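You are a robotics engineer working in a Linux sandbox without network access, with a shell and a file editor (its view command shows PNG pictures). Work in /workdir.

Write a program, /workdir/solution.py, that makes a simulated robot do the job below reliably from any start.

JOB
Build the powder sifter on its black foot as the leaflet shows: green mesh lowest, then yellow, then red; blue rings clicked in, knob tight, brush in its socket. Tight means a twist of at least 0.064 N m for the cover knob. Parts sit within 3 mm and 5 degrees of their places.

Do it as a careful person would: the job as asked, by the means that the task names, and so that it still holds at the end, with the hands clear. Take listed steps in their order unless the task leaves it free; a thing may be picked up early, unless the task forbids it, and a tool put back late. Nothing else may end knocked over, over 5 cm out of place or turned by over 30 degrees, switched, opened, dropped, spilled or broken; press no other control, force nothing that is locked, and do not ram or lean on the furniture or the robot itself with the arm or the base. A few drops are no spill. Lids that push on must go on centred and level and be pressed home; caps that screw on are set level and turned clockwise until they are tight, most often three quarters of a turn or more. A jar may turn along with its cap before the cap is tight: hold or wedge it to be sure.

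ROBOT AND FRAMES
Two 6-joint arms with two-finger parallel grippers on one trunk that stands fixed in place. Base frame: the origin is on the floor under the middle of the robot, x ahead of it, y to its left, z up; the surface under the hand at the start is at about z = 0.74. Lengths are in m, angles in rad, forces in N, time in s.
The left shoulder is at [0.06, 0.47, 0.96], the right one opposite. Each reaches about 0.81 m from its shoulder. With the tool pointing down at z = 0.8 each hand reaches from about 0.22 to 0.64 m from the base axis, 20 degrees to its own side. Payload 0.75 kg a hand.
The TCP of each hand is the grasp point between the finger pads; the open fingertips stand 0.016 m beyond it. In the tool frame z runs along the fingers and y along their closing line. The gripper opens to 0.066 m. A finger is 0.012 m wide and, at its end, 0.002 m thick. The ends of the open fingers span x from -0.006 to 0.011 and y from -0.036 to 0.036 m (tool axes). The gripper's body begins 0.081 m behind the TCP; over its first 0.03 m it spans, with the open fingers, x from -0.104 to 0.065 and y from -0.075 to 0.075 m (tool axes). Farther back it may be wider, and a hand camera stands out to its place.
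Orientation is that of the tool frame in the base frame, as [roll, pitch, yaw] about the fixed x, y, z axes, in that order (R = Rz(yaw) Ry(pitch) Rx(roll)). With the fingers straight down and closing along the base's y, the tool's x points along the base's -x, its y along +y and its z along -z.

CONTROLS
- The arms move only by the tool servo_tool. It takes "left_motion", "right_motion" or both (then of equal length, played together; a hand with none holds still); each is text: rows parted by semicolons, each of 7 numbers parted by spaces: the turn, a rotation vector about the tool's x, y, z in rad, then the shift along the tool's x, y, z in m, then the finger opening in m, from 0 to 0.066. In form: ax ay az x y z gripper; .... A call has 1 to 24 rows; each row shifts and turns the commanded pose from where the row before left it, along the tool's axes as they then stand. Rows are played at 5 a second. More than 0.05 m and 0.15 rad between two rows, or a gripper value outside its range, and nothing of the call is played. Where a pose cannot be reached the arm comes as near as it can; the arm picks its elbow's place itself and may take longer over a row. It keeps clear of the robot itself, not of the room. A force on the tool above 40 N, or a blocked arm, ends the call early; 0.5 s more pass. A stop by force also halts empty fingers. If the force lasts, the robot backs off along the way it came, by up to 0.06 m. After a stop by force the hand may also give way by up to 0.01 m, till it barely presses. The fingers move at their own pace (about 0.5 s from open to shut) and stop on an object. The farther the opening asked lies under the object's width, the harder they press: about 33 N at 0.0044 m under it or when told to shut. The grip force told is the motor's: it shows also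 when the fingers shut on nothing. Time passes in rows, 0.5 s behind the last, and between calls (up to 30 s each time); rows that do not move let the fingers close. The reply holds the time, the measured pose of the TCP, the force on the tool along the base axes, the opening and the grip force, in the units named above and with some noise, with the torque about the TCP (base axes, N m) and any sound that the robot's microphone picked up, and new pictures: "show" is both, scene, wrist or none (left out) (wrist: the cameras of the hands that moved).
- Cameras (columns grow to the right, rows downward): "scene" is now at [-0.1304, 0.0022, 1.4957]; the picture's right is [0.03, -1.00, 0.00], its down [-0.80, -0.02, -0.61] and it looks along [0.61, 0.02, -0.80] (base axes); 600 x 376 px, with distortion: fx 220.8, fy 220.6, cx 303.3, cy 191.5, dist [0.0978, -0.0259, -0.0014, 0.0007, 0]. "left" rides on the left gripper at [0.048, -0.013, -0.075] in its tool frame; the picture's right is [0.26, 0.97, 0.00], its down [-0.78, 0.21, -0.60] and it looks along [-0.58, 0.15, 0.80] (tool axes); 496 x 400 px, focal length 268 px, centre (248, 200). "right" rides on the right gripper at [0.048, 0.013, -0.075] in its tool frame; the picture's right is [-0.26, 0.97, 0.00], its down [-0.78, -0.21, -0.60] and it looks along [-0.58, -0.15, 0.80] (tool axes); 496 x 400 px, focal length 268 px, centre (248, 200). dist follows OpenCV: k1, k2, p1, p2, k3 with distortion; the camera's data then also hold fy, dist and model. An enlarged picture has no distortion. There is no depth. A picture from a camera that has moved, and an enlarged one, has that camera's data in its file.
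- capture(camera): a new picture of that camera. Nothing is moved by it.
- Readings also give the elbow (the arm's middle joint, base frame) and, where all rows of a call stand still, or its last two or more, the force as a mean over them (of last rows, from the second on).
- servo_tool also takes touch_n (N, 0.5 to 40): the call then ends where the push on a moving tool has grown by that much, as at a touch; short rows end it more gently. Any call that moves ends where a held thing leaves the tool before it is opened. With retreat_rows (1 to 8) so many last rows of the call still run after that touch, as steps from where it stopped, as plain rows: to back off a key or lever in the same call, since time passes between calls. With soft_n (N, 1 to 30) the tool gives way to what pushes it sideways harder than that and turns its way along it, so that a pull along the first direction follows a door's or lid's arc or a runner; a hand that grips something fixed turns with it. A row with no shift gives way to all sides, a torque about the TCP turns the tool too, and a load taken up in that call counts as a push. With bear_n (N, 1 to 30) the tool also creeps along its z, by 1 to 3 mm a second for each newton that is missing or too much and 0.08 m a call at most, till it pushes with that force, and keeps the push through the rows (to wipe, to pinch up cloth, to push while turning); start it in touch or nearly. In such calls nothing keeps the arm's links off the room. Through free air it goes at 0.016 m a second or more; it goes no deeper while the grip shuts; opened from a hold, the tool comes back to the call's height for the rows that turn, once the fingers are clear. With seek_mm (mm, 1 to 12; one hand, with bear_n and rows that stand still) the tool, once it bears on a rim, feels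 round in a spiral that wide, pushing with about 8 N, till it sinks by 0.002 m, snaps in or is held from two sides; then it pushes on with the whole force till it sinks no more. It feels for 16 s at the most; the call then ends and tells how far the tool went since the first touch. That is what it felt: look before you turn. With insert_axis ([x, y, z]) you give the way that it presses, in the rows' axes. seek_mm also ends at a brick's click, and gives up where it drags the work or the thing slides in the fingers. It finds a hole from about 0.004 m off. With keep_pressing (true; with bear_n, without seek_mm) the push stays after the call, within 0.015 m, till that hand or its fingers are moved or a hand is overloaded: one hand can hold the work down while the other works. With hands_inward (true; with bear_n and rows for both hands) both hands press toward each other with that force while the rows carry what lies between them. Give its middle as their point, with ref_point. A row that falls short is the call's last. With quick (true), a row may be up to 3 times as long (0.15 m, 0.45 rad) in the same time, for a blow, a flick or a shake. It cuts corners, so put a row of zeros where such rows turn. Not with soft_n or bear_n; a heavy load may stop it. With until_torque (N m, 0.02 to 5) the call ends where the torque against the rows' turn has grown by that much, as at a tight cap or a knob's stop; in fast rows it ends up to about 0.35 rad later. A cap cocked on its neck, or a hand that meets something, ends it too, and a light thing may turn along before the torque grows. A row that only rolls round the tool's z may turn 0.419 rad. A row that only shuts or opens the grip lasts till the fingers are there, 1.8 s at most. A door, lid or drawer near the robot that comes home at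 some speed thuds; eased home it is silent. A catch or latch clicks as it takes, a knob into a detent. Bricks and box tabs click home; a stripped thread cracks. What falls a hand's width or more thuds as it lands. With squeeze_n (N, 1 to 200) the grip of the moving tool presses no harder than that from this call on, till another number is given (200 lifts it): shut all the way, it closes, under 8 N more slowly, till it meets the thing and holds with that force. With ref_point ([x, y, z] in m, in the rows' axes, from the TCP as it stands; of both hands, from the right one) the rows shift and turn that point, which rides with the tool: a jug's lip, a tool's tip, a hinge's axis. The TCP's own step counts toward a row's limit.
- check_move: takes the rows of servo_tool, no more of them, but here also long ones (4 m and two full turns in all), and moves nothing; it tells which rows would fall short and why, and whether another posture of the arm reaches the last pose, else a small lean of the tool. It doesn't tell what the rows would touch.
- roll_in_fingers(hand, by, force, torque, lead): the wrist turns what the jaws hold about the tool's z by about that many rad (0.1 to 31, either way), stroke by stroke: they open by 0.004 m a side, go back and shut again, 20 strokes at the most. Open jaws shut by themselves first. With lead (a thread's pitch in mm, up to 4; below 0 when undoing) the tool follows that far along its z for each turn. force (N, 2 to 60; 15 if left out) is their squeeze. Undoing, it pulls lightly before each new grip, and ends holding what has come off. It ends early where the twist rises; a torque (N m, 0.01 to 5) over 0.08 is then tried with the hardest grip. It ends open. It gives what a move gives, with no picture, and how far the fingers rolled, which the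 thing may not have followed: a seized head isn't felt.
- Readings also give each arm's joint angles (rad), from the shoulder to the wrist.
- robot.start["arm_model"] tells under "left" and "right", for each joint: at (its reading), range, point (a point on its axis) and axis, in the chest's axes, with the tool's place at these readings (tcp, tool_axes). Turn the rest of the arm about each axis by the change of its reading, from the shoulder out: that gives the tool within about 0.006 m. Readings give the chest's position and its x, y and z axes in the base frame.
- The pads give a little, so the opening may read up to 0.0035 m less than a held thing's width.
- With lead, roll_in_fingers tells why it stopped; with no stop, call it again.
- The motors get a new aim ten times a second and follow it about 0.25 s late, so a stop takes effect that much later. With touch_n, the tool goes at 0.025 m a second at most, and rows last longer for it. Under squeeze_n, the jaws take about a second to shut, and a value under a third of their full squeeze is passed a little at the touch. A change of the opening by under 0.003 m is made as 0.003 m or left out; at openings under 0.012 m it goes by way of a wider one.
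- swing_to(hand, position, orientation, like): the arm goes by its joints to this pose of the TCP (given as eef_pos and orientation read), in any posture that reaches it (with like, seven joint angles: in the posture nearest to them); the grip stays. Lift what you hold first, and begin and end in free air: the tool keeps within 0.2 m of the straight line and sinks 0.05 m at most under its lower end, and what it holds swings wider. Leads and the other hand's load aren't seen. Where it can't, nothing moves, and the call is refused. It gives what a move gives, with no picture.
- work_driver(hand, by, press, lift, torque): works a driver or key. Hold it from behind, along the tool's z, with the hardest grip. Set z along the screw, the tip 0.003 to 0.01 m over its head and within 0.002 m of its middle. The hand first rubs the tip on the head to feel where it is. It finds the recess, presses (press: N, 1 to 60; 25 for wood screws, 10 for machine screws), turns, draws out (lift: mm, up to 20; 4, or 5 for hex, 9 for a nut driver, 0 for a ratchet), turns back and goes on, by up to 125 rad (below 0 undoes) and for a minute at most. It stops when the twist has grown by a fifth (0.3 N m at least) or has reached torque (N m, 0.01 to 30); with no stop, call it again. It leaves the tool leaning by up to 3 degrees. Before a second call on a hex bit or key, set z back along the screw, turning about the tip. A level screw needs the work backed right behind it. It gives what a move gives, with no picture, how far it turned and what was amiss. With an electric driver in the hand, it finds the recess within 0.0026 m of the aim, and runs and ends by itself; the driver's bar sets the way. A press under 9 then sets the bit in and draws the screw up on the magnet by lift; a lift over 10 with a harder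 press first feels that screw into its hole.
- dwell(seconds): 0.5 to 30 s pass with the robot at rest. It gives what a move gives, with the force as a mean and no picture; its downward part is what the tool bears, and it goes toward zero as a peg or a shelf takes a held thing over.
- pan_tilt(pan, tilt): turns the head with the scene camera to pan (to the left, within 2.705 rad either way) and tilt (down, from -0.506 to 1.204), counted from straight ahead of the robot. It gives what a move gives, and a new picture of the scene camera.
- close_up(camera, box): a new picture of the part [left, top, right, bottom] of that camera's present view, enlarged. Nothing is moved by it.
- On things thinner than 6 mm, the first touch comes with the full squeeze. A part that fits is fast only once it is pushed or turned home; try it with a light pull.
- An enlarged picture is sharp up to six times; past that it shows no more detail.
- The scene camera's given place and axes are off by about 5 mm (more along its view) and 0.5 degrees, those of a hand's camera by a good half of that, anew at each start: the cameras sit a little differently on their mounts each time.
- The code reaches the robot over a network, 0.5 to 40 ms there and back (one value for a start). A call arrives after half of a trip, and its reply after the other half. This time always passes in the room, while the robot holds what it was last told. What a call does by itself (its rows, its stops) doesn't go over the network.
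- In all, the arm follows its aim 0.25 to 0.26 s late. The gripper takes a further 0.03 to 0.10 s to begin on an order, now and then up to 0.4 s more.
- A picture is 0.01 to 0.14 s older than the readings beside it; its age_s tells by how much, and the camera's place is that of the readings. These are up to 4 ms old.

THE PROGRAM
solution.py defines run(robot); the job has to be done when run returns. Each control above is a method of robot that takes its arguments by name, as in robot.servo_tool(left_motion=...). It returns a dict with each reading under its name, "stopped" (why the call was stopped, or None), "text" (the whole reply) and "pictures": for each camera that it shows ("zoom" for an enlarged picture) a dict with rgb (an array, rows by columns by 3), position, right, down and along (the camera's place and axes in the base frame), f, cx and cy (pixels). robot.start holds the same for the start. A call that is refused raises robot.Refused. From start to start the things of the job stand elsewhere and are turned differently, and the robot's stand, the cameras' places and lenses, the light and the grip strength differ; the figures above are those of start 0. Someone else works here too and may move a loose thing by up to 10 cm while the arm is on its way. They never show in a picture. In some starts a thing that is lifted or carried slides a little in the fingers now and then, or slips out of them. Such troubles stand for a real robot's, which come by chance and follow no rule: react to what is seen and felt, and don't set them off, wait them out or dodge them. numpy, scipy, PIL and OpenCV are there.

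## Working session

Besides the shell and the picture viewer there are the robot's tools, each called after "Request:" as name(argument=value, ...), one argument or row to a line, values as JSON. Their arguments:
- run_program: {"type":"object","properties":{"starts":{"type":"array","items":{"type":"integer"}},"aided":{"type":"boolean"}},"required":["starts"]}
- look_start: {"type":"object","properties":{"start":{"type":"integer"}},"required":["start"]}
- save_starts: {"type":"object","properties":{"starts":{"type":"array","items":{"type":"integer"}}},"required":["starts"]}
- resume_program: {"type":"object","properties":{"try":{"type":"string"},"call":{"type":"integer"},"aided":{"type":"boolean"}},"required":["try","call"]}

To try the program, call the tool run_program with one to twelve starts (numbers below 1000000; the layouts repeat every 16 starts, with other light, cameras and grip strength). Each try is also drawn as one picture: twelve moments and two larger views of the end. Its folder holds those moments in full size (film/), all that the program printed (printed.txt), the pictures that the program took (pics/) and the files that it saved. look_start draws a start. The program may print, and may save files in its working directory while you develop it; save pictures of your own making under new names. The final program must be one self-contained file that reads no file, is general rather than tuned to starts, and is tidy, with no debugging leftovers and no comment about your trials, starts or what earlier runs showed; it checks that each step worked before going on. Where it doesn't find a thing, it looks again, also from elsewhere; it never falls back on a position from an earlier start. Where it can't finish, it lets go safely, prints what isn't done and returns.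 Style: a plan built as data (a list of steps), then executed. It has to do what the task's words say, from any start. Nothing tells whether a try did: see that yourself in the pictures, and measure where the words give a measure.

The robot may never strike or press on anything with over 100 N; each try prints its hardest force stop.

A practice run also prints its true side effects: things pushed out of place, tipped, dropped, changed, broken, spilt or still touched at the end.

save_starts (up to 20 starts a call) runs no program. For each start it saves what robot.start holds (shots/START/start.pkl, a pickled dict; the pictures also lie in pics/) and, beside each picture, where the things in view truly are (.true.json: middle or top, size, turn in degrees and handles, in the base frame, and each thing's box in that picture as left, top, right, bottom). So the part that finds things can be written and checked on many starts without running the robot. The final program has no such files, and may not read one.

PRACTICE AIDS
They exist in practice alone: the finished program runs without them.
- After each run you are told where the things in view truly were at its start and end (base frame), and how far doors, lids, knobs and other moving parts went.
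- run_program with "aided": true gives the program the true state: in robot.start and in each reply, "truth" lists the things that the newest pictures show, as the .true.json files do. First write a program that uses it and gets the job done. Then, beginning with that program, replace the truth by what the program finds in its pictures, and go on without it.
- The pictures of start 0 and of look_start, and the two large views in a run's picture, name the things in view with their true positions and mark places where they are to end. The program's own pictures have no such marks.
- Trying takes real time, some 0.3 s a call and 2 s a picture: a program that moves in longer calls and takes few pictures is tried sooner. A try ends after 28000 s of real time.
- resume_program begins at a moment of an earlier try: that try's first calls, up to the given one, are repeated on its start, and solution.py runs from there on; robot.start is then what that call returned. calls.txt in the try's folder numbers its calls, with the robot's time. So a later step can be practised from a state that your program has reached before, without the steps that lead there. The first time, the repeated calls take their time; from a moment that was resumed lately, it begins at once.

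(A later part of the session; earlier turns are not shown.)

```bash
cd /workdir/dev; cat src/h_work.py src/z_main.py; cat k1.py
```

```text
# -------------------------------------------------------------------- work

class Builder:
    """Carries out the steps, and knows what lies about and what has been built."""

    def __init__(self, robot, plan):
        self.rig = Rig(robot)
        self.arms = list(self.rig.arms.values())
        self.left_to_do = list(plan)
        self.loose, self.built = [], []
        self.hold = None
        self.delivered = False                                  # whether the step's part may lie on the stack
        self.disturbed = False                                  # whether the board has to be surveyed anew
        self.scene_error = np.zeros(3)                          # of the scene camera's given place
        self.watchers = {arm: Eye(arm) for arm in self.arms}    # of a hand that stands back from the stack
        self.carriers = {arm: Eye(arm) for arm in self.arms}    # of a hand that is over it

    def other(self, arm):
        return self.rig.arms[OTHER[arm.side]]

    def topmost(self, shape):
        return [thing for thing in self.built if thing.shape is shape][-1]

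    def seat(self, step):
        return self.topmost(step.base).pose.raised(step.seat)

    def marks(self, step):
        return [self.topmost(shape) for shape in step.marks]

    # ------------------------------------------------------------ getting about

    def space(self, without=()):
        return Space([thing for thing in self.built + self.loose if thing not in without], self.built[:1])

    def space_at_seat(self, step):
        """The free space for a hand at the step's seat; its grips suit what lies under that."""
        under = [thing for thing in self.built if thing.shape is not SOCKET and step.shape is not BRUSH]
        return self.space(under + [thing for thing in self.loose if self.beneath(thing)])

    def beneath(self, thing):
        return [part for part in self.built if norm((thing.pose.p - part.pose.p)[:2]) < part.shape.radius]

    def space_at(self, thing):
        """The free space for a hand that takes the thing from the board, or off the stack."""
        return self.space([thing] + self.beneath(thing))

    def body(self, arm):
        return self.hold.body() if self.hold and self.hold.arm is arm else hand_points(arm.width)

    def park(self, arm):
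        if norm(arm.pose.p - parking_pose(arm).p) > 0.04:
            self.swing(arm, parking_pose(arm))

    def swing(self, arm, goal):
        for stop in route(arm, arm.against_sag(goal), self.body(arm), self.space()):
            arm.swing(*stop)

    def travel(self, arm, goal, make_room=True):
        """Swings to the goal, after parking the other arm if it is in the way."""
        other, body = self.other(arm), self.body(arm)
        way = poses_along(arm, route(arm, arm.against_sag(goal), body, self.space()))
        if make_room and min(distance_between(pose.out(body), other.pose.out(self.body(other))) for pose in way) < 0.06:
            self.park(other)
        try:
            self.swing(arm, goal)
        except Refusal:
            self.park(other)
            self.park(arm)
            self.swing(arm, goal)

    def post(self, arm, target, others):
        """Brings a hand to where it watches the target, clear of those points."""
        self.travel(arm, best_post(arm, target, self.space(), others), make_room=False)
        if arm.opening != WIDE:
            arm.grip(WIDE, 2)
        return self.watchers[arm]

    # ------------------------------------------------------------------ finding

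    def missing(self):
        """The kinds of the parts that are still needed, but have not been found."""
        known = [thing.kind for thing in self.loose + ([self.hold.thing] if self.hold else [])]
        return list((Counter(step.kind for step in self.left_to_do) - Counter(known)).elements())

    def overview(self):
        for arm in self.arms:
            self.park(arm)
        view = self.rig.panorama()
        view.pose = view.pose.shifted(-self.scene_error)
        return view

    def get_bearings(self):
        """Finds the foot and the parts with the scene camera, and ties their places to what the hands see."""
        view = self.overview()
        for arm in self.arms:
            self.rig.measure_mount(arm)
        self.built = search(view, [(FOOT, None)], [])
        if not self.built:
            raise Setback('the foot is not to be seen')
        foot = self.built[0]
        sight = foot.pose.p - view.pose.p
        nearer = sight * (BOARD - foot.pose.p[2]) / sight[2]
        foot.pose, view.pose = Pose(foot.pose.p + nearer), view.pose.shifted(nearer)
        self.loose = survey(view, self.missing(), self.built)
        errors, sockets = [], []
        for arm in self.arms:
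            eye = self.post(arm, foot.middle, self.other(arm).pose.out(hand_points(WIDE)))
            eye.anchor = HERE
            eye.settle_on([foot], [], 0.05)
            errors.append((foot.pose.p - eye.anchor.into(foot.pose.p)) * [1, 1, 0])
            socket = Thing(SOCKET, foot.pose.shifted(SOCKET_ON_FOOT))
            sockets.append(find(SOCKET, socket.pose, eye.look(0.02, socket), 0.02, 0.1 * DEG, as_hiders([foot])))
            self.park(arm)
        way = sum((found.pose.p - foot.pose.p) * found.score ** 4 for found in sockets)
        log('socket', [(s.pose.p - foot.pose.p) * 1e3 for s in sockets], [s.score for s in sockets], 'errors', errors)  #DBG
        self.built.append(Thing(SOCKET, foot.pose.shifted(about(2, azimuth_of(-way)) @ SOCKET_ON_FOOT)))
        error = np.mean(errors, axis=0)
        self.scene_error += error - nearer
        for thing in self.built + self.loose:
            thing.pose = thing.pose.shifted(-error)
        for eye in self.watchers.values():
            eye.anchor = eye.anchor.shifted(-error)

    def look_for(self, kind):
        """Surveys the board anew, and then with the hands' cameras till a part of the kind is found."""
        view = self.overview()
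        self.loose = [thing for thing in self.loose if self.delivered and self.beneath(thing)]
        self.loose += survey(view, self.missing(), self.built)
        self.disturbed = False
        for arm in self.arms:
            for lookout in lookouts(arm, self.built[0].pose.p):
                if any(thing.kind == kind for thing in self.loose):
                    return
                self.travel(arm, lookout)
                self.loose += search(self.rig.look(arm.side), [kind], self.built + self.loose)
        if not any(thing.kind == kind for thing in self.loose):
            raise Setback('the %s is nowhere to be seen' % kind[0].name)

    def sight(self, arm, shape, guess, reach, tilt):
        """Where the hand's own camera finds a part, by that hand's readings."""
        found = find(shape, guess, self.rig.look(arm.side, around(guess, shape.radius + reach, 0, shape.height)), reach, tilt)
        if found.score < 0.36:
            raise Lost('the %s is not where it was' % shape.name)
        return found.pose

    # ------------------------------------------------------------------ picking

    def best_put(self, step, arm, lean, side):
        return best_put(arm, step.shape, self.seat(step), step.depth + HOVER, lean, side, self.space_at_seat(step))

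    def carries(self, step, things):
        """The ways to take one of the things to the seat in one hand: cost, thing, arm and grasp."""
        ways = [(np.inf, None, None, None)]
        for arm in self.arms:
            for lean, side in step.grips:
                cost = self.best_put(step, arm, lean, side)[0]
                cost += 1.5 * lean + (0.8 if side * arm.model.shoulder[1] < 0 else 0)
                for thing in things if cost < np.inf else ():
                    more, grasp = best_pick(arm, thing, lean, side, self.space_at(thing))
                    ways.append((cost + more, thing, arm, grasp))
        return ways

    def free_spots(self, thing):
        """Poses on the board, near the foot, at which there is ample room for the thing."""
        spots = self.built[0].pose.p + [(x, y, 0) for x in (-0.14, -0.08, -0.02, 0.04) for y in np.arange(-5, 6) * 0.05]
        gaps = self.space([thing]).gaps(spots) - thing.shape.bulk[:, 0].max()
        return [Pose(spot) for spot, gap in zip(spots, gaps) if gap > min(0.025, gaps.max() - 0.005)]

    def relay_spot(self, step, thing, arm, grasp):
        """The best spot to set the thing down on for a better carry: cost of both moves, pose and grasp."""
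        space, options = self.space([thing]), [(np.inf, None, None)]
        onward = [(hand, lean, side, self.best_put(step, hand, lean, side)[0]) for hand in self.arms for lean, side in step.grips]
        onward = sorted((way for way in onward if way[3] < np.inf), key=lambda way: way[3] + 1.5 * way[1])[:3]
        for spot in self.free_spots(thing):
            cost, put = best_put(arm, step.shape, spot, HOVER, grasp.lean, grasp.side, space)
            for hand, lean, side, more in onward if cost < np.inf else ():
                options.append((cost + more + best_pick(hand, Thing(step.shape, spot), lean, side, space)[0], spot, put))
        return min(options, key=lambda option: option[0])

    def choose(self, step):
        """The thing, arm and grasp to begin with, and whether they take it all the way to its seat."""
        things = [thing for thing in self.loose if thing.kind == step.kind]
        things = [thing for thing in things if self.beneath(thing)] or things
        cost, *direct = min(self.carries(step, things), key=lambda way: way[0])
        log('choice', cost)  #DBG
        if cost < 4.5 or (cost < np.inf and step.shape is BRUSH):
            return (*direct, True)
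        picks = [(*best_pick(arm, thing, lean, side, self.space_at(thing)), thing, arm)
                 for thing in things for arm in self.arms for lean, side in step.grips]
        picks = sorted((pick for pick in picks if pick[0] < np.inf), key=lambda pick: pick[0] + 3 * abs(pick[1].lean - 22 * DEG))
        for more, grasp, thing, arm in picks[:4] if step.shape is not BRUSH else ():
            if more + self.relay_spot(step, thing, arm, grasp)[0] + 2 < cost:
                return thing, arm, grasp, False
        if cost == np.inf:
            raise Lost('there is no way to take the %s' % step.name)
        return (*direct, True)

    def fetch(self, step):
        """Takes a part for the step in a grip that suits its seat, by way of the board if need be."""
        for _ in range(5):
            if self.disturbed or not any(thing.kind == step.kind for thing in self.loose):
                self.look_for(step.kind)
            thing, arm, grasp, direct = self.choose(step)
            log('plan', arm.side, 'lean %.0f' % (grasp.lean / DEG), thing.pose.p, direct)  #DBG
            self.travel(arm, best_view(arm, thing, thing.pose * grasp.tool, self.space()))
            if arm.opening != thing.shape.opening:
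                arm.grip(thing.shape.opening)
            before = thing.pose
            thing.pose = self.sight(arm, thing.shape, before, 0.03, (12 if thing.shape is SWEEPER else 5) * DEG)
            cost, grasp = best_pick(arm, thing, grasp.lean, grasp.side, self.space_at(thing), arm.pose)
            if cost == np.inf or norm(thing.pose.axis - before.axis) > 8 * DEG:
                continue
            self.pick(arm, thing, grasp)
            if direct:
                return
            self.put_aside(step)
        raise Setback('the %s could not be brought into a good grip' % step.name)

    def pick(self, arm, thing, grasp):
        """Brings the fingers over the thing, lowers them, grips and lifts."""
        shape, part = thing.shape, thing.pose
        gap = 0.015 if shape is BRUSH else max(shape.height - shape.pinch_height, 0.008) + 0.012
        over = arm.against_sag((part * grasp.tool).shifted(gap * part.axis))
        arm.swing(over.shifted(0.018 * part.axis), arm.joints)
        for _ in range(4):
            arm.come_down_to(over, part.axis)
            part = self.sight(arm, shape, part, 0.01, 2 * DEG)
            wanted = (part * grasp.tool).shifted(gap * part.axis)
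            miss = wanted.p - arm.pose.p
            log('   miss', miss * 1e3, 'q', arm.joints)  #DBG
            if norm(np.cross(miss, part.axis)) < 1.6 * MM:
                break
            over = arm.aim.turned(rotvec(wanted.R @ arm.pose.R.T), arm.aim.p).shifted(miss)
        for left in (5 * MM, 0):
            miss = (part * grasp.tool).p - arm.pose.p
            down = min(miss @ part.axis + left, -0.1 * MM)
            arm.glide(arm.aim.shifted(down * part.axis + 0.5 * (miss - (miss @ part.axis) * part.axis)), step=0.005)
            if left:
                part = self.sight(arm, shape, part, 0.006, 1 * DEG)
        log('   at grasp', part.R.T @ (arm.pose.p - (part * grasp.tool).p) * 1e3, arm.read('wrist_force'))  #DBG
        arm.grip(0.0, 4)
        log('   width', arm.width)  #DBG
        if not max(0.6 * shape.thickness - 2.5 * MM, 0.5 * MM) < arm.width < shape.thickness + 3 * MM:
            arm.grip(shape.opening)
            raise Lost('the %s was missed' % shape.name)
        self.hold, self.delivered = Hold(arm, thing, grasp), False
        self.loose.remove(thing)
        arm.rise(UP * (0.045 if shape is BRUSH else 0.03))
        self.hold.check()

    def put_aside(self, step):
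        """Sets the held part down on the board, where it is easy to take again."""
        hold = self.hold
        arm, thing = hold.arm, hold.thing
        cost, spot, put = self.relay_spot(step, thing, arm, hold)
        if cost == np.inf:
            raise Setback('there is no room to set the %s down' % step.name)
        tool = spot * put.tool
        self.travel(arm, tool.shifted(0.045 * UP))
        hold.check()
        arm.come_down_to(arm.against_sag(tool.shifted(0.02 * UP)))
        arm.follow(arm.line(arm.aim, arm.aim.shifted(-0.035 * UP), 0.004), touch_n=4)
        log('   aside', (arm.pose.p - tool.p) * 1e3, arm.read('wrist_force'))  #DBG
        thing.pose = Pose(np.append(hold.pose.p[:2], BOARD))
        self.loose.append(thing)
        self.delivered = False
        self.let_go(0.0)

    def let_go(self, depth):
        arm, shape = self.hold.arm, self.hold.shape
        arm.grip(shape.thickness + 12 * MM)
        self.hold = None
        if shape is BRUSH:
            arm.glide(arm.aim.shifted(0.015 * UP).raised(-0.05), step=0.012)
        else:
            arm.rise(UP * (shape.height - shape.pinch_height + depth + 0.012))

    # ------------------------------------------------------------------ building

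    def watch(self, arm, step, others):
        """Posts a hand where its camera sees the step's seat, clear of those points, and ties it to the stack."""
        watcher = self.post(arm, self.seat(step).p + UP * (step.depth + 0.5 * step.shape.middle), others)
        watcher.settle_on(self.marks(step), self.built)
        return watcher

    def place(self, step):
        """Brings the held part over its seat and fits it, while the other hand watches; returns that hand's eye."""
        hold, seat = self.hold, self.seat(step)
        arm, own = hold.arm, self.carriers[hold.arm]
        cost, put = self.best_put(step, arm, hold.lean, hold.side)
        if cost == np.inf:
            raise Setback('the %s is not held so that it reaches its seat' % step.name)
        hover = seat.raised(step.depth + HOVER) * put.tool
        body = hand_points(step.shape.thickness)
        taken = np.vstack([pose.out(body) for pose in (seat * put.tool, hover, waiting_pose(hover))])
        bias = own.anchor.into(hover.p) - hover.p
        self.travel(arm, waiting_pose(hover).shifted(bias))
        hold.check()
        watcher = self.watch(self.other(arm), step, taken)
        hold.check()
        self.delivered = True
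        self.swing(arm, waiting_pose(hover).shifted(bias))
        arm.swing(arm.against_sag(hover.shifted(bias)))
        placing = Placing(step, self.topmost(step.base), self.marks(step), self.built, hold, watcher, own)
        placing.lower()
        if step.clicks:
            self.click_in(placing)
        else:
            self.let_go(step.depth)
        self.swing(arm, waiting_pose(hover))
        return watcher

    def click_in(self, placing):
        """Presses a ring home with the holding hand on one side and the other hand's fingertips opposite."""
        arm, seat, height = placing.arm, placing.seat, placing.height
        other, eye = self.other(arm), placing.watcher
        rests = {arm: placing.shift(UP * (1.5 * MM - height))}
        tool = placing.own.anchor * arm.pose
        inward = azimuth_of(tool.out(TIP) - seat.p)
        spot = RING.height * UP - 49.5 * MM * heading(inward)
        press = best_press(other, seat.p + spot, inward, self.space(self.built), tool.out(hand_points(arm.width)))
        post, hover = other.aim, (eye.anchor.inverse() * press).shifted(0.022 * UP)
        other.swing(other.against_sag(hover.raised(-0.07)))
        other.glide(other.against_sag(hover), step=0.02, opening=0.0)
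        ring = eye.anchor.inverse() * seat.raised(height)
        for attempt in range(4):
            ring = self.sight(other, RING.in_fingers(seat.inverse() * tool, arm.width), ring, 0.02, 3 * DEG)
            miss = ring.out(spot) - other.pose.out(HEEL)
            log('   presser miss', miss * 1e3)  #DBG
            if attempt and norm(np.cross(miss, ring.axis)) < 2 * MM:
                break
            other.come_down_to(other.aim.shifted(miss + 0.008 * ring.axis))
            miss = -0.008 * ring.axis
        rests[other] = other.aim.shifted(miss + (1.5 * MM - height) * UP)
        self.rig.move({hand: [hand.aim.towards(rest, share) for share in (0.4, 0.7, 0.9, 1)] for hand, rest in rests.items()})
        for force in (4, 7, 9, 11, 13, 15):
            aims = {hand: hand.pressing(rest, force) for hand, rest in rests.items()}
            self.rig.move({hand: [hand.aim.towards(aim, 0.5), aim, aim, aim] for hand, aim in aims.items()})
            log('   press', force, *[(h.side, h.pose.p * 1e3, h.read('wrist_force')) for h in rests])  #DBG
            if self.clicked():
                break
        self.rig.move({hand: [hand.aim.towards(rest, share) for share in (0.5, 1, 1)] for hand, rest in rests.items()})
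        if self.clicked():
            self.let_go(placing.step.depth)
        other.rise(0.015 * UP)
        other.glide(other.aim.raised(-0.07), step=0.025, opening=WIDE)
        other.swing(post)
        if not self.clicked():
            raise Setback('the ring did not click')

    def clicked(self):
        """Whether a snap has been heard since the last part was added."""
        return self.rig.snaps > 0

    def inspect(self, step, watcher):
        """Where the watcher sees the step's part on the stack; None if it doesn't."""
        placed = Thing(step.shape, self.seat(step), step.colour)
        for reach, tilt in ((0.008, 3 * DEG), (0.03, 10 * DEG)):
            found = find(step.shape, placed.pose, watcher.look(reach + 2 * MM, placed), reach, tilt, as_hiders(self.built))
            log('SEATED', step.shape.name, (found.pose.p - placed.pose.p) * 1e3, found.pose.axis[:2] / DEG, found.score)  #DBG
            if found.score > 0.4 and found.pose.p[2] > placed.pose.p[2] - 5 * MM:
                return found.pose
        return None

    def confirm(self, step, watcher=None):
        """Whether the part sits in its place, seen from both sides if need be; if it doesn't, it counts as loose."""
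        self.loose = [thing for thing in self.loose if thing.kind != step.kind or not self.beneath(thing)]
        seen = watcher and self.inspect(step, watcher)
        for arm in self.arms:
            if not (seen and step.sits(seen, self.seat(step))):
                self.park(self.other(arm))
                seen = self.inspect(step, self.watch(arm, step, self.other(arm).pose.out(hand_points(WIDE)))) or seen
        if seen and step.sits(seen, self.seat(step)) and (self.clicked() or not step.clicks):
            return True
        if seen:
            self.loose.append(Thing(step.shape, seen, step.colour))
        self.delivered, self.disturbed = bool(seen), not seen
        return False

    def tighten(self, step):
        """Screws the knob down till it sinks no more."""
        seat = self.seat(step)
        arm = min(self.arms, key=lambda arm: norm(arm.model.shoulder - seat.p))
        self.park(self.other(arm))
        knob = self.carriers[arm].anchor.inverse() * seat.raised(5 * MM)
        tools = best_stroke(arm, knob, self.space_at_seat(step))
        log('stroke', arm.side, len(tools), 'lean %.0f' % (180 - tools[0].tilt / DEG))  #DBG
        self.travel(arm, (knob * tools[len(tools) // 2]).shifted(0.04 * UP))
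        screwing = Screwing(arm, knob, step.seat, tools)
        screwing.approach()
        for _ in range(3):
            if screwing.rehearse() < 1.5 * MM:
                break
        self.strokes(screwing)
        arm.rise(0.04 * UP)

    # ---------------------------------------------------------------- the steps

    def add(self, step):
        """Adds the step's part to the stack; after a setback it takes up the work where that stands."""
        if self.hold or not (self.delivered and self.confirm(step)):
            if not self.hold:
                self.fetch(step)
            if not self.confirm(step, self.place(step)):
                raise Setback('the %s does not sit right' % step.name)
        if step.screws:
            self.tighten(step)
        self.built.append(Thing(step.shape, self.seat(step), step.colour))
        self.left_to_do.remove(step)
        self.delivered, self.rig.snaps = False, 0

    def free_hands(self):
        """Opens a hand that has no part to carry, and lifts both off what they may touch."""
        if self.hold and not self.hold.firm:
            self.hold, self.disturbed = None, True
        for arm in self.arms:
            if arm.opening == 0 and not (self.hold and self.hold.arm is arm):
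                arm.grip(min(arm.width + 14 * MM, WIDE), 2, squeeze_n=200)
            if arm.aim and self.space().clearance(arm.pose, self.body(arm)) < 0.02:
                arm.back_off()

    def persist(self, action, *step):
        """Tries the action till it works.  A part that won't go in is taken anew, and a lost one is looked for."""
        for attempt in range(ATTEMPTS):
            try:
                if attempt:
                    self.free_hands()
                if attempt and attempt % 2 == 0 and self.hold and self.hold.thing.shape is not BRUSH:
                    self.put_aside(*step)
                return action(*step)
            except Setback as setback:
                log('SETBACK', setback)  #DBG
                self.disturbed |= isinstance(setback, Lost)
                trouble = setback
        raise trouble

    def stand_down(self):
        """Sets down what is still held, and takes the hands away."""
        self.free_hands()
        if self.hold:
            self.put_aside(self.left_to_do[0])
        for arm in self.arms:
            self.park(arm)


# -------------------------------------------------------------------- plan

class Step:
    """One part to add, with lengths in mm.

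    seat is the height of its underside over that of its base, depth the way from first touch down
    to the seat, play how far off the middle it may be lowered, and left the way left as it is let go.
    The cameras take their bearings from the marks, which are the base if none are named.
    """

    def __init__(self, shape, base, seat, depth, play, left=1.5, colour=None, marks=(), clicks=False, screws=False,
                 least_lean=0):
        self.shape, self.base, self.colour, self.marks = shape, base, colour, marks or (base,)
        self.seat, self.depth, self.play, self.left = seat * MM, depth * MM, play * MM, left * MM
        self.clicks, self.screws = clicks, screws
        self.slant = (2.5 if shape.small else 1.3) * DEG
        self.grips = list(product(LEANS[LEANS >= least_lean * DEG], (-1, 1) if shape.pinch_radius else (0,)))
        self.kind = (shape, colour)
        self.name = ' '.join(filter(None, (colour, shape.name)))

    def sits(self, pose, seat):
        """Whether a part seen at the pose is in its seat; one that screws on need only be on its thread."""
        x, y, z = pose.p - seat.p
        highest = (8 if self.screws else 3.5 if self.shape.small else 2.5) * MM
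        return np.hypot(x, y) < 6 * MM and -4 * MM < z < highest and pose.tilt < 1.8 * self.slant


def sieve(colour, base, seat):
    return [Step(FRAME, base, seat, 7, 0.9),
            Step(MESH, FRAME, 25, 12, 0.7, colour=colour),
            Step(RING, FRAME, 29.7, 7.3, 0.8, left=2.5, clicks=True),
            Step(SWEEPER, MESH, 4, 18, 1.2, left=7, marks=(RING,))]


PLAN = [Step(PAN, FOOT, 14.4, 8.3, 1.0),
        *sieve('green', PAN, 29), *sieve('yellow', RING, 12.3), *sieve('red', RING, 12.3),
        Step(COVER, RING, 13.3, 6, 0.9),
        Step(KNOB, COVER, 23, 11, 0.9, left=6, screws=True),
        Step(BRUSH, SOCKET, -2.5, 29, 1.1, left=6, marks=(FOOT, SOCKET), least_lean=29)]


def run(robot):
    builder = Builder(robot, PLAN)
    try:
        builder.persist(builder.get_bearings)
        for step in PLAN:
            log('STEP', step.name)  #DBG
            builder.persist(builder.add, step)
        print('The sifter is built.')
    except Setback as setback:
        print('Stopped, as %s. Not done: %s.' % (setback, ', '.join(step.name for step in builder.left_to_do)))
    try:
        builder.persist(builder.stand_down)
    except Setback as setback:
        print('The hands could not be taken away, as %s.' % setback)

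import os
START = int(os.getcwd().split('start')[-1].split('/')[0]) if 'start' in os.getcwd() else 0
def tr(b, names=('knob', 'cover', 'pan')):
    out = []
    for o in b.rig.reading.get('truth') or []:
        if any(n in o['name'] for n in names): out.append('%s %s yaw %s tilt %s' % (o['name'][-5:], o['centre'], o['yaw'], o['tilt']))
    log('      TRUTH', ' | '.join(sorted(out)))
VARIANTS = [(8, 15), (0, 15), (4, 15), (12, 15), (8, 8), (8, 33), (4, 33), (15, 25)]
def strokes(self, s):
    s.PRESS, s.SQUEEZE = VARIANTS[(START // 16) % len(VARIANTS)]
    log('VARIANT', s.PRESS, s.SQUEEZE); tr(self)
    heights = [s.height]
    for n in range(26):
        tw = s.stroke(); heights.append(s.height)
        log('STROKE', n, 'height %.2f twist %.3f' % (s.height * 1e3, tw)); tr(self)
        if n > 4 and s.height < 2 * MM and heights[-5] - heights[-1] < 0.2 * MM: break
Builder.strokes = strokes
MINI = [PLAN[0], Step(COVER, PAN, 30, 6, 0.9), PLAN[-2], PLAN[-1]]
def run(robot):
    b = Builder(robot, PLAN)
    b.persist(b.get_bearings)
    for step in MINI:
        log('STEP', step.name)
        if step not in b.left_to_do: b.left_to_do[b.left_to_do.index(PLAN[-3])] = step
        b.persist(b.add, step)
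    b.persist(b.stand_down)
```

```bash
cd /workdir/dev; cat src/d_arm.py src/e_room.py
```

```text
# -------------------------------------------------------------------- arms

class Kinematics:
    """An arm with a waist, a shoulder, an elbow and a wrist of three crossing axes."""
    FLANGE = np.array([[0.0, 0, 1], [0, 1, 0], [-1, 0, 0]])

    def __init__(self, model, chest):
        at, points = np.array(model['at']), np.array(model['point']) + chest
        self.shoulder, elbow, wrist = points[[1, 3, 5]]
        self.upper, self.fore = norm(elbow - self.shoulder), norm(wrist - elbow)
        self.tool = norm(np.array(model['tcp']) + chest - wrist)
        self.sense = np.sign(model['axis'][0][2])
        forward = heading(self.sense * at[0])
        self.crank = np.arctan2((elbow - self.shoulder) @ forward, (elbow - self.shoulder)[2]) - at[1]
        self.limits = np.delete(np.array(model['range']), 2, axis=0)

    def forward(self, q):
        waist = about(2, self.sense * q[0])
        fore = waist @ about(1, q[1] + q[2] - np.pi / 2)
        R = fore @ about(0, self.sense * q[3]) @ about(1, q[4]) @ about(0, self.sense * q[5]) @ self.FLANGE
        elbow = self.shoulder + self.upper * (waist @ about(1, q[1] + self.crank))[:, 2]
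        return Pose(elbow + self.fore * fore[:, 0] + self.tool * R[:, 2], R)

    def stretch(self, pose):
        """How much farther the wrist could be from the shoulder."""
        return self.upper + self.fore - norm(pose.p - self.tool * pose.axis - self.shoulder)

    def joints(self, pose, near=None):
        """Joint angles for the pose, with the forearm rolled least or most like near; None if there are none."""
        line = pose.p - self.tool * pose.axis - self.shoulder
        length = norm(line)
        if not 0.1 < length < self.upper + self.fore:
            return None
        drop = np.arctan2(norm(line[:2]), line[2])
        upper = drop - np.arccos((self.upper ** 2 + length ** 2 - self.fore ** 2) / (2 * self.upper * length))
        fore = drop + np.arccos((self.fore ** 2 + length ** 2 - self.upper ** 2) / (2 * self.fore * length))
        m = (about(2, azimuth_of(line)) @ about(1, fore - np.pi / 2)).T @ pose.R @ self.FLANGE.T
        roll, pitch, spin = np.arctan2(m[1, 0], -m[2, 0]), np.arccos(np.clip(m[0, 0], -1, 1)), np.arctan2(m[0, 1], m[0, 2])
        if abs(wrap(roll - (0 if near is None else self.sense * near[3]))) > np.pi / 2:
            roll, pitch, spin = wrap(roll + np.pi), -pitch, wrap(spin + np.pi)
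        q = np.array([self.sense * azimuth_of(line), upper - self.crank, fore - upper + self.crank,
                      self.sense * roll, pitch, self.sense * spin])
        return q if np.all((q > self.limits[:, 0] + 0.03) & (q < self.limits[:, 1] - 0.03)) else None


class Arm:
    """One arm.  It keeps track of its aim, the commanded pose, which the soft joints trail."""
    SLACK = np.array([0.014, 0.045, 0.03, 0.03, 0.03, 0.03])   # joint travel that outruns friction and play
    FRICTION = np.array([0.005, 0.028, 0.018, 0.01, 0.01, 0.01])  # travel of the aim before a joint turns back
    STIFFNESS = np.array([100, 400, 330, 30, 55, 30])           # N m for each rad that a joint trails

    def __init__(self, rig, side):
        self.rig, self.side = rig, side
        self.model = Kinematics(rig.reading['arm_model'][side], np.array(rig.reading['chest position']))
        self.aim = None
        self.opening = WIDE
        self.backwards = np.array([1, -1, -1, 1, 1, 1])     # how the joints turn against a descent
        self.mount = self.pose.inverse() * View(rig.reading['pictures'][side]).pose     # of its camera

    def read(self, name):
        return np.array(self.rig.reading['%s_%s' % (self.side, name)])

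    @property
    def pose(self):
        return Pose(self.read('eef_pos'), Rotation.from_euler('xyz', self.read('orientation')).as_matrix())

    @property
    def joints(self):
        return np.delete(self.read('joint angles'), 2)

    @property
    def width(self):
        return float(self.read('width'))

    def solve(self, pose):
        """Joint angles for the pose in the arm's present posture."""
        q = self.model.joints(pose, self.joints)
        if q is None:
            raise Setback('the %s arm does not reach' % self.side)
        return q

    def against_sag(self, pose):
        """The aim at which the arm comes to rest at about this pose."""
        q = self.model.joints(pose)
        if q is None:
            raise Setback('out of reach')
        return self.model.forward(q - self.sag(q))

    def sag(self, q):
        upper, fore = np.sin(q[1] + self.model.crank), np.sin(q[1] + q[2])
        pose = self.model.forward(q)
        tool = pose.axis @ heading(self.model.sense * q[0])
        return np.array([0, 0.0075 * upper + 0.005 * fore + 0.002 * tool, 0.012 * fore + 0.004 * tool, 0, 0.008 * tool, 0])

    def swing(self, aim, near=None, halvings=2):
        """Goes by the joints to the aim, through free air; by halves if the whole way is refused."""
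        q = self.model.joints(aim, near)
        if q is None:
            raise Setback('out of reach')
        try:
            stopped = self.rig.call('swing_to', hand=self.side, position=aim.p.tolist(),
                                    orientation=Rotation.from_matrix(aim.R).as_euler('xyz').tolist(),
                                    like=np.insert(q, 2, 0).tolist())
        except Refusal:
            if not halvings:
                raise
            for stop in ((self.joints + q) / 2, q):
                self.swing(self.model.forward(stop), stop, halvings - 1)
            return
        self.aim = self.pose if stopped else aim
        record_arm(self, 'swing')  #DBG
        if stopped:
            raise Setback('the %s arm was stopped on its way' % self.side)

    def rows(self, aims, opening=None):
        """The rows that take the aim through these aims."""
        self.opening = self.opening if opening is None else opening
        steps = [start.inverse() * end for start, end in zip([self.aim] + aims, aims)]
        self.aim = aims[-1]
        return '; '.join(' '.join('%.6f' % v for v in (*rotvec(step.R), *step.p, self.opening)) for step in steps)

    def follow(self, aims, opening=None, **options):
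        """Plays one row for each aim; tells whether it ended early."""
        return any(self.rig.move({self: aims[first:first + 24]}, opening, **options) for first in range(0, len(aims), 24))

    def pressing(self, aim, force):
        """The aim at which fingertips that just touch at the given one press straight down with the force."""
        q = self.solve(aim)
        levers = np.array([self.model.forward(q + 1e-4 * e).out(TIP)[2] - aim.out(TIP)[2] for e in np.eye(6)]) / 1e-4
        return self.model.forward(q - force * levers / self.STIFFNESS)

    def line(self, start, end, step=0.04):
        count = max(norm(end.p - start.p) / step, norm(rotvec(start.R.T @ end.R)) / 0.13, 1)
        return [start.towards(end, share) for share in np.linspace(0, 1, int(np.ceil(count - 1e-6)) + 1)[1:]]

    def glide(self, *aims, step=0.04, opening=None, **options):
        """Goes in straight lines through the aims."""
        path = []
        for start, end in zip((self.aim,) + aims, aims):
            path += self.line(start, end, step)
        if self.follow(path, opening, **options):
            raise Setback('the %s arm was stopped on its way' % self.side)

    def come_down_to(self, aim, up=UP, opening=None):
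        """Ends at the aim with every joint having last turned as it does in a descent.

        Friction and play then always lie on the same side, so that small changes of the aim
        are followed exactly, and so is a further descent.
        """
        now, q = self.solve(self.aim), self.solve(aim)
        rise = self.solve(aim.shifted(0.01 * up)) - q
        self.backwards = np.where(abs(rise) > 0.001, np.sign(rise), self.backwards)
        back = q + self.backwards * self.SLACK
        back[1] = q[1] - self.SLACK[1]
        while (self.model.forward(back).p - aim.p) @ up < 0.02 and back[1] > q[1] - 0.12:
            back[1] -= 0.005
        lifted = self.model.forward(np.where(np.arange(6) == 1, max(back[1], now[1] - 0.03), now))
        high = self.model.forward(back)
        path = self.line(self.aim, lifted, 0.03) + self.line(lifted, high, 0.02) + [high]
        path += [self.model.forward(back + share * (q - back)) for share in (0.14, 0.32, 0.48, 0.61, 0.72, 0.81, 0.88, 0.94, 0.98, 1)]
        if self.follow(path, opening):
            raise Setback('the %s arm was stopped on its way' % self.side)

    def rise(self, by):
        """Goes straight up after a descent: the aim first takes up the friction of each joint."""
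        q = self.solve(self.aim)
        taut = self.model.forward(q + np.clip((self.solve(self.aim.shifted(0.01 * unit(by))) - q) / 0.002, -1, 1) * self.FRICTION)
        self.glide(taut, taut.shifted(by), step=0.012)

    def back_off(self):
        """Lifts the hand straight up or, where that fails, by the shoulder alone."""
        try:
            self.solve(self.aim.shifted(0.05 * UP))
            self.rise(0.04 * UP)
        except Setback:
            q = self.joints - self.sag(self.joints) + [0, -0.1, 0.02, 0, 0, 0]
            self.swing(self.model.forward(q), q)

    def grip(self, opening, rows=3, **options):
        return self.follow([self.aim] * rows, opening, **options)


class Rig:
    """The robot: its newest readings, its arms and its cameras."""

    def __init__(self, robot):
        self.robot = robot
        self.reading = dict(robot.start)
        self.arms = {side: Arm(self, side) for side in OTHER}
        self.cameras = dict(robot.start['pictures'])
        self.tilts = cycle([0.9, 0.88, 0.92])   # of the head, so that no look is the same as the last
        self.snaps = 0      # how many have been heard

    def call(self, control, **arguments):
        """Uses a control and returns why it was stopped, if it was."""
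        try:
            reply = getattr(self.robot, control)(**arguments)
        except self.robot.Refused as refusal:
            raise Refusal('%s was refused: %s' % (control, refusal))
        self.reading.update(reply)
        self.cameras.update(reply['pictures'])
        self.snaps += 'snap' in reply['text']
        return reply['stopped']

    def move(self, paths, opening=None, **options):
        """Plays the aims of one or both arms together; returns why that ended early, if it did."""
        before = {arm: (arm.aim, arm.opening) for arm in paths}
        try:
            stopped = self.call('servo_tool', **options,
                                **{arm.side + '_motion': arm.rows(aims, opening) for arm, aims in paths.items()})
        except Setback:
            for arm in paths:
                arm.aim, arm.opening = before[arm]
            raise
        for arm in paths:
            record_arm(arm, 'servo')  #DBG
            if stopped:
                arm.aim = arm.pose
        return stopped

    def placed(self, camera, view, anchor):
        """Gives a hand camera's view its measured mount, the anchor's correction and the fingers as blinds."""
        arm = self.arms.get(camera)
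        if arm:
            tool = anchor * arm.pose
            view.pose = tool * arm.mount
            view.blinds = [(NOTHING.in_fingers(HERE, arm.width), tool)]
        return view

    def look(self, camera, points=None, anchor=HERE):
        """A new picture, enlarged to just hold the points if there are any."""
        whole = self.placed(camera, View(self.cameras[camera]), anchor)
        zoom = 1.0
        if points is not None:
            pixels = np.clip(whole.project(np.asarray(points)), 0, whole.size)
            zoom = min(1 / max((np.ptp(pixels, axis=0) / whole.size).max(), 1e-3), 6.0)
        if zoom < 1.15:
            self.call('capture', camera=camera)
        else:
            half = whole.size / zoom / 2
            middle = np.clip((pixels.min(0) + pixels.max(0)) / 2, half, whole.size - half)
            self.call('close_up', camera=camera, box=np.concatenate([middle - half, middle + half]).round(1).tolist())
        view = self.placed(camera, View(self.cameras[camera if zoom < 1.15 else 'zoom']), anchor)
        record_view(self, camera, view)  #DBG
        return view

    def panorama(self):
        """The whole work area, put together from enlarged pictures of the scene camera."""
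        self.call('pan_tilt', pan=0.0, tilt=next(self.tilts))
        picture = dict(self.cameras['scene'], rgb=np.zeros((720, 2200, 3), np.uint8), f=1150, fy=1150, cx=1100, cy=330,
                       dist=np.zeros(5))
        whole = View(picture)
        for left in range(0, 2200, 550):
            for top in (0, 360):
                tile = self.look('scene', [whole.on_level((left + u, top + v), TABLE) for u in (-6, 556) for v in (-6, 366)])
                scale = whole.f / tile.f
                warp = np.column_stack([np.diag(scale), whole.centre - scale * tile.centre - (left, top)])
                whole.rgb[top:top + 360, left:left + 550] = cv2.warpAffine(
                    tile.rgb, warp, (550, 360), flags=cv2.INTER_CUBIC, borderMode=cv2.BORDER_REPLICATE)
        record_view(self, 'scene', whole)  #DBG
        return whole

    def measure_mount(self, arm):
        """Corrects the place of a hand's camera by where it sees its own fingertips."""
        view = self.look(arm.side, around(arm.pose, 0.045, -0.012, 0.022))
        view.blinds = []
        found = fit(fingertips(arm.width), arm.pose, [view], 2.5 * MM, 0.2 * DEG)
        log('mount', arm.side, arm.pose.into(found.pose.p) * 1e3, found.score)  #DBG
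        if found.score > 0.45:
            arm.mount = found.pose.inverse() * view.pose


def around(pose, radius, low=0.0, high=0.0):
    """Points that enclose a cylinder about the pose's axis."""
    return pose.out([radius * heading(a) + z * UP for a in np.arange(12) * np.pi / 6 for z in (low, high)])


# -------------------------------------------------------------------- room

class Thing:
    """A part in the room."""

    def __init__(self, shape, pose, colour=None):
        self.shape, self.pose, self.kind = shape, pose, (shape, colour)

    @property
    def middle(self):
        return self.pose.raised(self.shape.middle).p

    def cylinders(self):
        """Upright cylinders (x, y, radius, top) that hold it."""
        radius, top = self.shape.bulk.T
        ends = self.pose.out(top[:, None] * UP)
        rows = np.column_stack([ends[:, :2], radius, ends[:, 2] + radius * np.sin(self.pose.tilt)])
        if self.pose.tilt > 30 * DEG:
            rows = np.vstack([rows, [*self.pose.p[:2], radius.max(), self.pose.p[2] + radius.max()]])
        return rows


class Space:
    """The free space over the board between some things, with the leaflet behind."""

    def __init__(self, things, feet):
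        self.cylinders = np.vstack([[0, 0, 0, 0]] + [thing.cylinders() for thing in things])
        self.back = min([foot.pose.p[0] + LEAFLET for foot in feet], default=np.inf)

    def gaps(self, points):
        """How far each point is from the nearest thing."""
        x, y, radius, top = self.cylinders.T
        beside = np.hypot(points[:, :1] - x, points[:, 1:2] - y) - radius
        above = points[:, 2:] - top
        gaps = np.where((beside > 0) & (above > 0), np.hypot(beside, above), np.maximum(beside, above))
        return np.minimum(gaps.min(1), self.back - points[:, 0])

    def clearance(self, pose, body, resting=None):
        """The least room left round a hand's body, allowing for errors that grow with the way from its tip.

        The fingers may come as low as they need next to a resting part that they are to take.
        """
        points = pose.out(body)
        heights = points[:, 2] - BOARD
        if resting is not None:
            local = resting.into(points)
            near = np.hypot(local[:, 0], local[:, 1]) < 0.07
            heights = np.where(near, np.minimum(local[:, 2], points[:, 2] - TABLE) + 0.012, heights)
        return float((np.minimum(self.gaps(points), heights) - 0.05 * np.linalg.norm(body - TIP, axis=1)).min())


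def distance_between(first, second):
    return float(cdist(first, second).min())


def strain(arm, pose, near=None):
    """How ill the pose suits the arm's joints: 0 if well, endless if not at all."""
    q = arm.model.joints(pose, near)
    if q is None:
        return np.inf
    margins = np.array([(arm.model.stretch(pose) - 0.012) / 0.025, (abs(q[4]) - 0.17) / 0.3,
                        (2.8 - abs(q[5])) / 0.4, (2.85 - q[2]) / 0.3])
    return np.inf if margins.min() < 0 else float(3 * (np.maximum(1 - margins, 0) ** 2).sum())


def crowding(clearance, least=0.002, ample=0.02):
    return np.inf if clearance < least else 4 * max((ample - clearance) / (ample - least), 0) ** 2


def viewing_pose(arm, target, azimuth, lean, distance):
    """The tool's pose that shows the target at that distance, midway in front of the fingertips."""
    R = tool_axes(azimuth, lean)
    sight = unit([-np.tan(OFF_AXIS), -arm.mount.p[1] / 0.1, 1])
    return Pose(target - R @ (arm.mount.p + distance * sight), R)


def parking_pose(arm):
    """Where a hand is out of the way of the other, and of the scene camera."""
    return Pose([0.36, arm.model.shoulder[1], 1.12], tool_axes(0, 30 * DEG))


def lookouts(arm, foot):
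    """Poses from which a hand's camera sees its half of the board, from several sides."""
    side = np.sign(arm.model.shoulder[1])
    for x, y, swerve in ((0.03, 0.38, 0), (-0.1, 0.33, -40), (0.03, 0.12, 0), (-0.12, 0.08, 0), (-0.05, 0.52, 0)):
        target = foot + (x, side * y, 0)
        pose = viewing_pose(arm, target, azimuth_of(target - arm.model.shoulder) + side * swerve * DEG, 22 * DEG, 0.36)
        if strain(arm, pose) < np.inf:
            yield pose


def waiting_pose(hover):
    """Where a hand waits with its part, beside the stack and out of the other's sight line."""
    pose = hover.shifted(-0.12 * unit(hover.R[:, 2] * [1, 1, 0] + hover.R[:, 0] * [-0.3, -0.3, 0]))
    return pose.shifted(UP * max(0.01, 0.87 - pose.p[2]))


# ---------------------------------------------------------------- planning

AZIMUTHS = np.arange(-100, 101, 10) * DEG       # of the tool's lean, from the line out of the shoulder
LEANS = np.array([0, 12, 22, 30, 36, 41, 46]) * DEG
OFF_AXIS = 18 * DEG                             # of a hand camera's sight line, from the tool's axis
HOVER = 0.035                                   # over first touch, till the part has been seen there


def headings(arm, point):
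    return azimuth_of(point - arm.model.shoulder) + AZIMUTHS


def poses_along(arm, stops):
    """The tool's poses as the arm swings through the stops (pose, joint angles near those wanted)."""
    joints = [arm.joints] + [arm.model.joints(*stop) for stop in stops]
    return [arm.model.forward(q) for a, b in zip(joints, joints[1:])
            for q in np.linspace(a, b, int(abs(b - a).max() / 0.08) + 3)]


def route(arm, aim, body, space):
    """The stops of the lowest way to the aim that keeps the hand's body clear."""
    def over(pose, q, height):
        inward = unit((arm.model.shoulder - pose.p) * [1, 1, 0])
        highs = [pose.shifted(UP * (height - pose.p[2]) + pull * inward) for pull in np.arange(0, 0.12, 0.02)]
        return [(high, q) for high in highs if pose.p[2] < height - 0.02 and arm.model.joints(high, q) is not None][:1]

    end = arm.model.joints(aim)
    if end is None:
        raise Setback('out of reach')
    detours = [[]]
    for height in (0.88, 0.94, 1.0, 1.07):
        first, last = over(arm.pose, arm.joints, height), over(aim, end, height)
        detours += [first, last, first + last]
    wanted = min([0.025] + [space.clearance(pose, body) - 0.004 for pose in (arm.pose, aim)])
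    options = []
    for detour in sorted(detours, key=len):
        stops = detour + [(aim, end)]
        options.append((min(space.clearance(pose, body) for pose in poses_along(arm, stops)), stops))
        if options[-1][0] >= wanted:
            break
    if max(o[0] for o in options) < wanted: log('   TIGHT route', arm.side, 'clear %.0f wanted %.0f' % (max(o[0] for o in options) * 1e3, wanted * 1e3))  #DBG
    return max(options, key=lambda option: option[0])[1]


def best_pick(arm, thing, lean, side, space, like=None):
    """The cost and the grasp of the best way to take the thing, with the tool turned much like that one."""
    body = hand_points(thing.shape.opening)
    options = [(np.inf, None)]
    for azimuth in headings(arm, thing.middle):
        grasp = Grasp(thing.shape, azimuth, lean, side)
        tool = thing.pose * grasp.tool
        cost = strain(arm, tool)
        if cost < np.inf:
            cost = max(cost, strain(arm, tool.shifted(0.045 * UP), arm.model.joints(tool)))
        if cost < np.inf:
            cost += 1.5 * norm(rotvec(like.R.T @ tool.R)) if like else 0
            options.append((cost + crowding(space.clearance(tool, body, thing.pose)), grasp))
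    return min(options, key=lambda option: option[0])


def best_put(arm, shape, seat, rise, lean, side, space):
    """The cost and the grasp, turned about the part's axis, of the best way to lower it by rise on its seat."""
    body = hand_points(shape.opening)
    options = [(np.inf, None)]
    for azimuth, swerve in zip(headings(arm, seat.p), AZIMUTHS):
        grasp = Grasp(shape, azimuth, lean, side)
        tool = seat * grasp.tool
        cost = max(strain(arm, tool), strain(arm, tool.shifted(rise * UP)))
        if cost < np.inf:
            options.append((cost + 0.5 * abs(swerve) + crowding(space.clearance(tool, body, seat), 0.006), grasp))
    return min(options, key=lambda option: option[0])


def best_view(arm, thing, tool, space):
    """The pose from which a hand looks at a thing before it takes it with the tool at that pose."""
    body = hand_points(WIDE)
    distance = 0.15 + thing.shape.radius + thing.shape.height / 3
    options = []
    for azimuth in headings(arm, thing.middle):
        for lean in np.arange(0, 55, 8) * DEG:
            pose = viewing_pose(arm, thing.middle, azimuth, lean, distance)
            cost = strain(arm, pose)
            if cost < np.inf:
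                cost += 3 * norm(rotvec(tool.R.T @ pose.R)) + 4 * max(lean - 25 * DEG, 0)
                options.append((cost + crowding(space.clearance(pose, body), 0.01, 0.03), pose))
    cost, pose = min(options, key=lambda option: option[0], default=(np.inf, None))
    if cost == np.inf:
        raise Setback('there is no place to look at the %s from' % thing.shape.name)
    return pose


def best_post(eye, target, space, others):
    """The best pose from which a hand can watch the target, given the points that the other hand will take up."""
    body = hand_points(WIDE)
    options = []
    for azimuth, swerve in zip(headings(eye, target), AZIMUTHS):
        for lean, distance in ((37 * DEG, 0.25), (37 * DEG, 0.29), (27 * DEG, 0.27)):
            post = viewing_pose(eye, target, azimuth, lean, distance)
            if eye.model.joints(post) is None or eye.model.stretch(post) < 0.01:
                continue
            line = np.linspace(post.out(eye.mount.p), target, 12)[:8]
            cost = (crowding(space.clearance(post, body), 0.015, 0.04) + crowding(space.gaps(line).min(), 0.0, 0.03)
                    + crowding(distance_between(post.out(body), others), 0.06, 0.1)
                    + crowding(distance_between(line, others), 0.02, 0.06))
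            options.append((cost + 0.7 * abs(swerve) + 20 * distance - 3 * lean, post))
    cost, post = min(options, key=lambda option: option[0], default=(np.inf, None))
    if cost == np.inf:
        raise Setback('there is no place to watch from')
    return post


def best_press(arm, point, inward, space, others):
    """The best pose in which shut fingertips press on a point of a rim, heading about inward."""
    body = hand_points(0.0)
    options = []
    for swerve in np.arange(-50, 51, 10) * DEG:
        for lean in np.arange(30, 61, 6) * DEG:
            R = tool_axes(inward + swerve, lean)
            pose = Pose(point - R @ HEEL, R)
            cost = max(strain(arm, pose), strain(arm, pose.shifted(0.03 * UP)))
            if cost < np.inf:
                cost += crowding(space.clearance(pose, body), 0.005) + 1.5 * abs(swerve) + lean
                options.append((cost + crowding(distance_between(pose.out(body), others), 0.025, 0.08), pose))
    cost, pose = min(options, key=lambda option: option[0], default=(np.inf, None))
    if cost == np.inf:
        raise Setback('there is no way to press with both hands')
    return pose


def best_stroke(arm, knob, space):
    """The tool's poses, in the knob's frame, along the widest clockwise stroke about its axis."""
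    body, radial = hand_points(KNOB.opening), azimuth_of(knob.p - arm.model.shoulder)

    def suits(tool):
        q = arm.model.joints(knob * tool)
        return (q is not None and abs(q[4]) > 0.4 and arm.model.stretch(knob * tool) > 0.02
                and space.clearance(knob * tool, body) > 0.006)

    options = []
    for lean in np.arange(30, 58, 3) * DEG:
        tools = [Grasp(KNOB, radial - swerve, lean, 0).tool.raised(4 * MM).shifted(-2 * MM * UP)
                 for swerve in np.arange(-8, 9) * 7.5 * DEG]
        while len(tools) > 3 and not all(map(suits, tools)):
            tools = tools[1:-1]
        options.append((len(tools) - 5 * lean, tools))
    return max(options, key=lambda option: option[0])[1]
```

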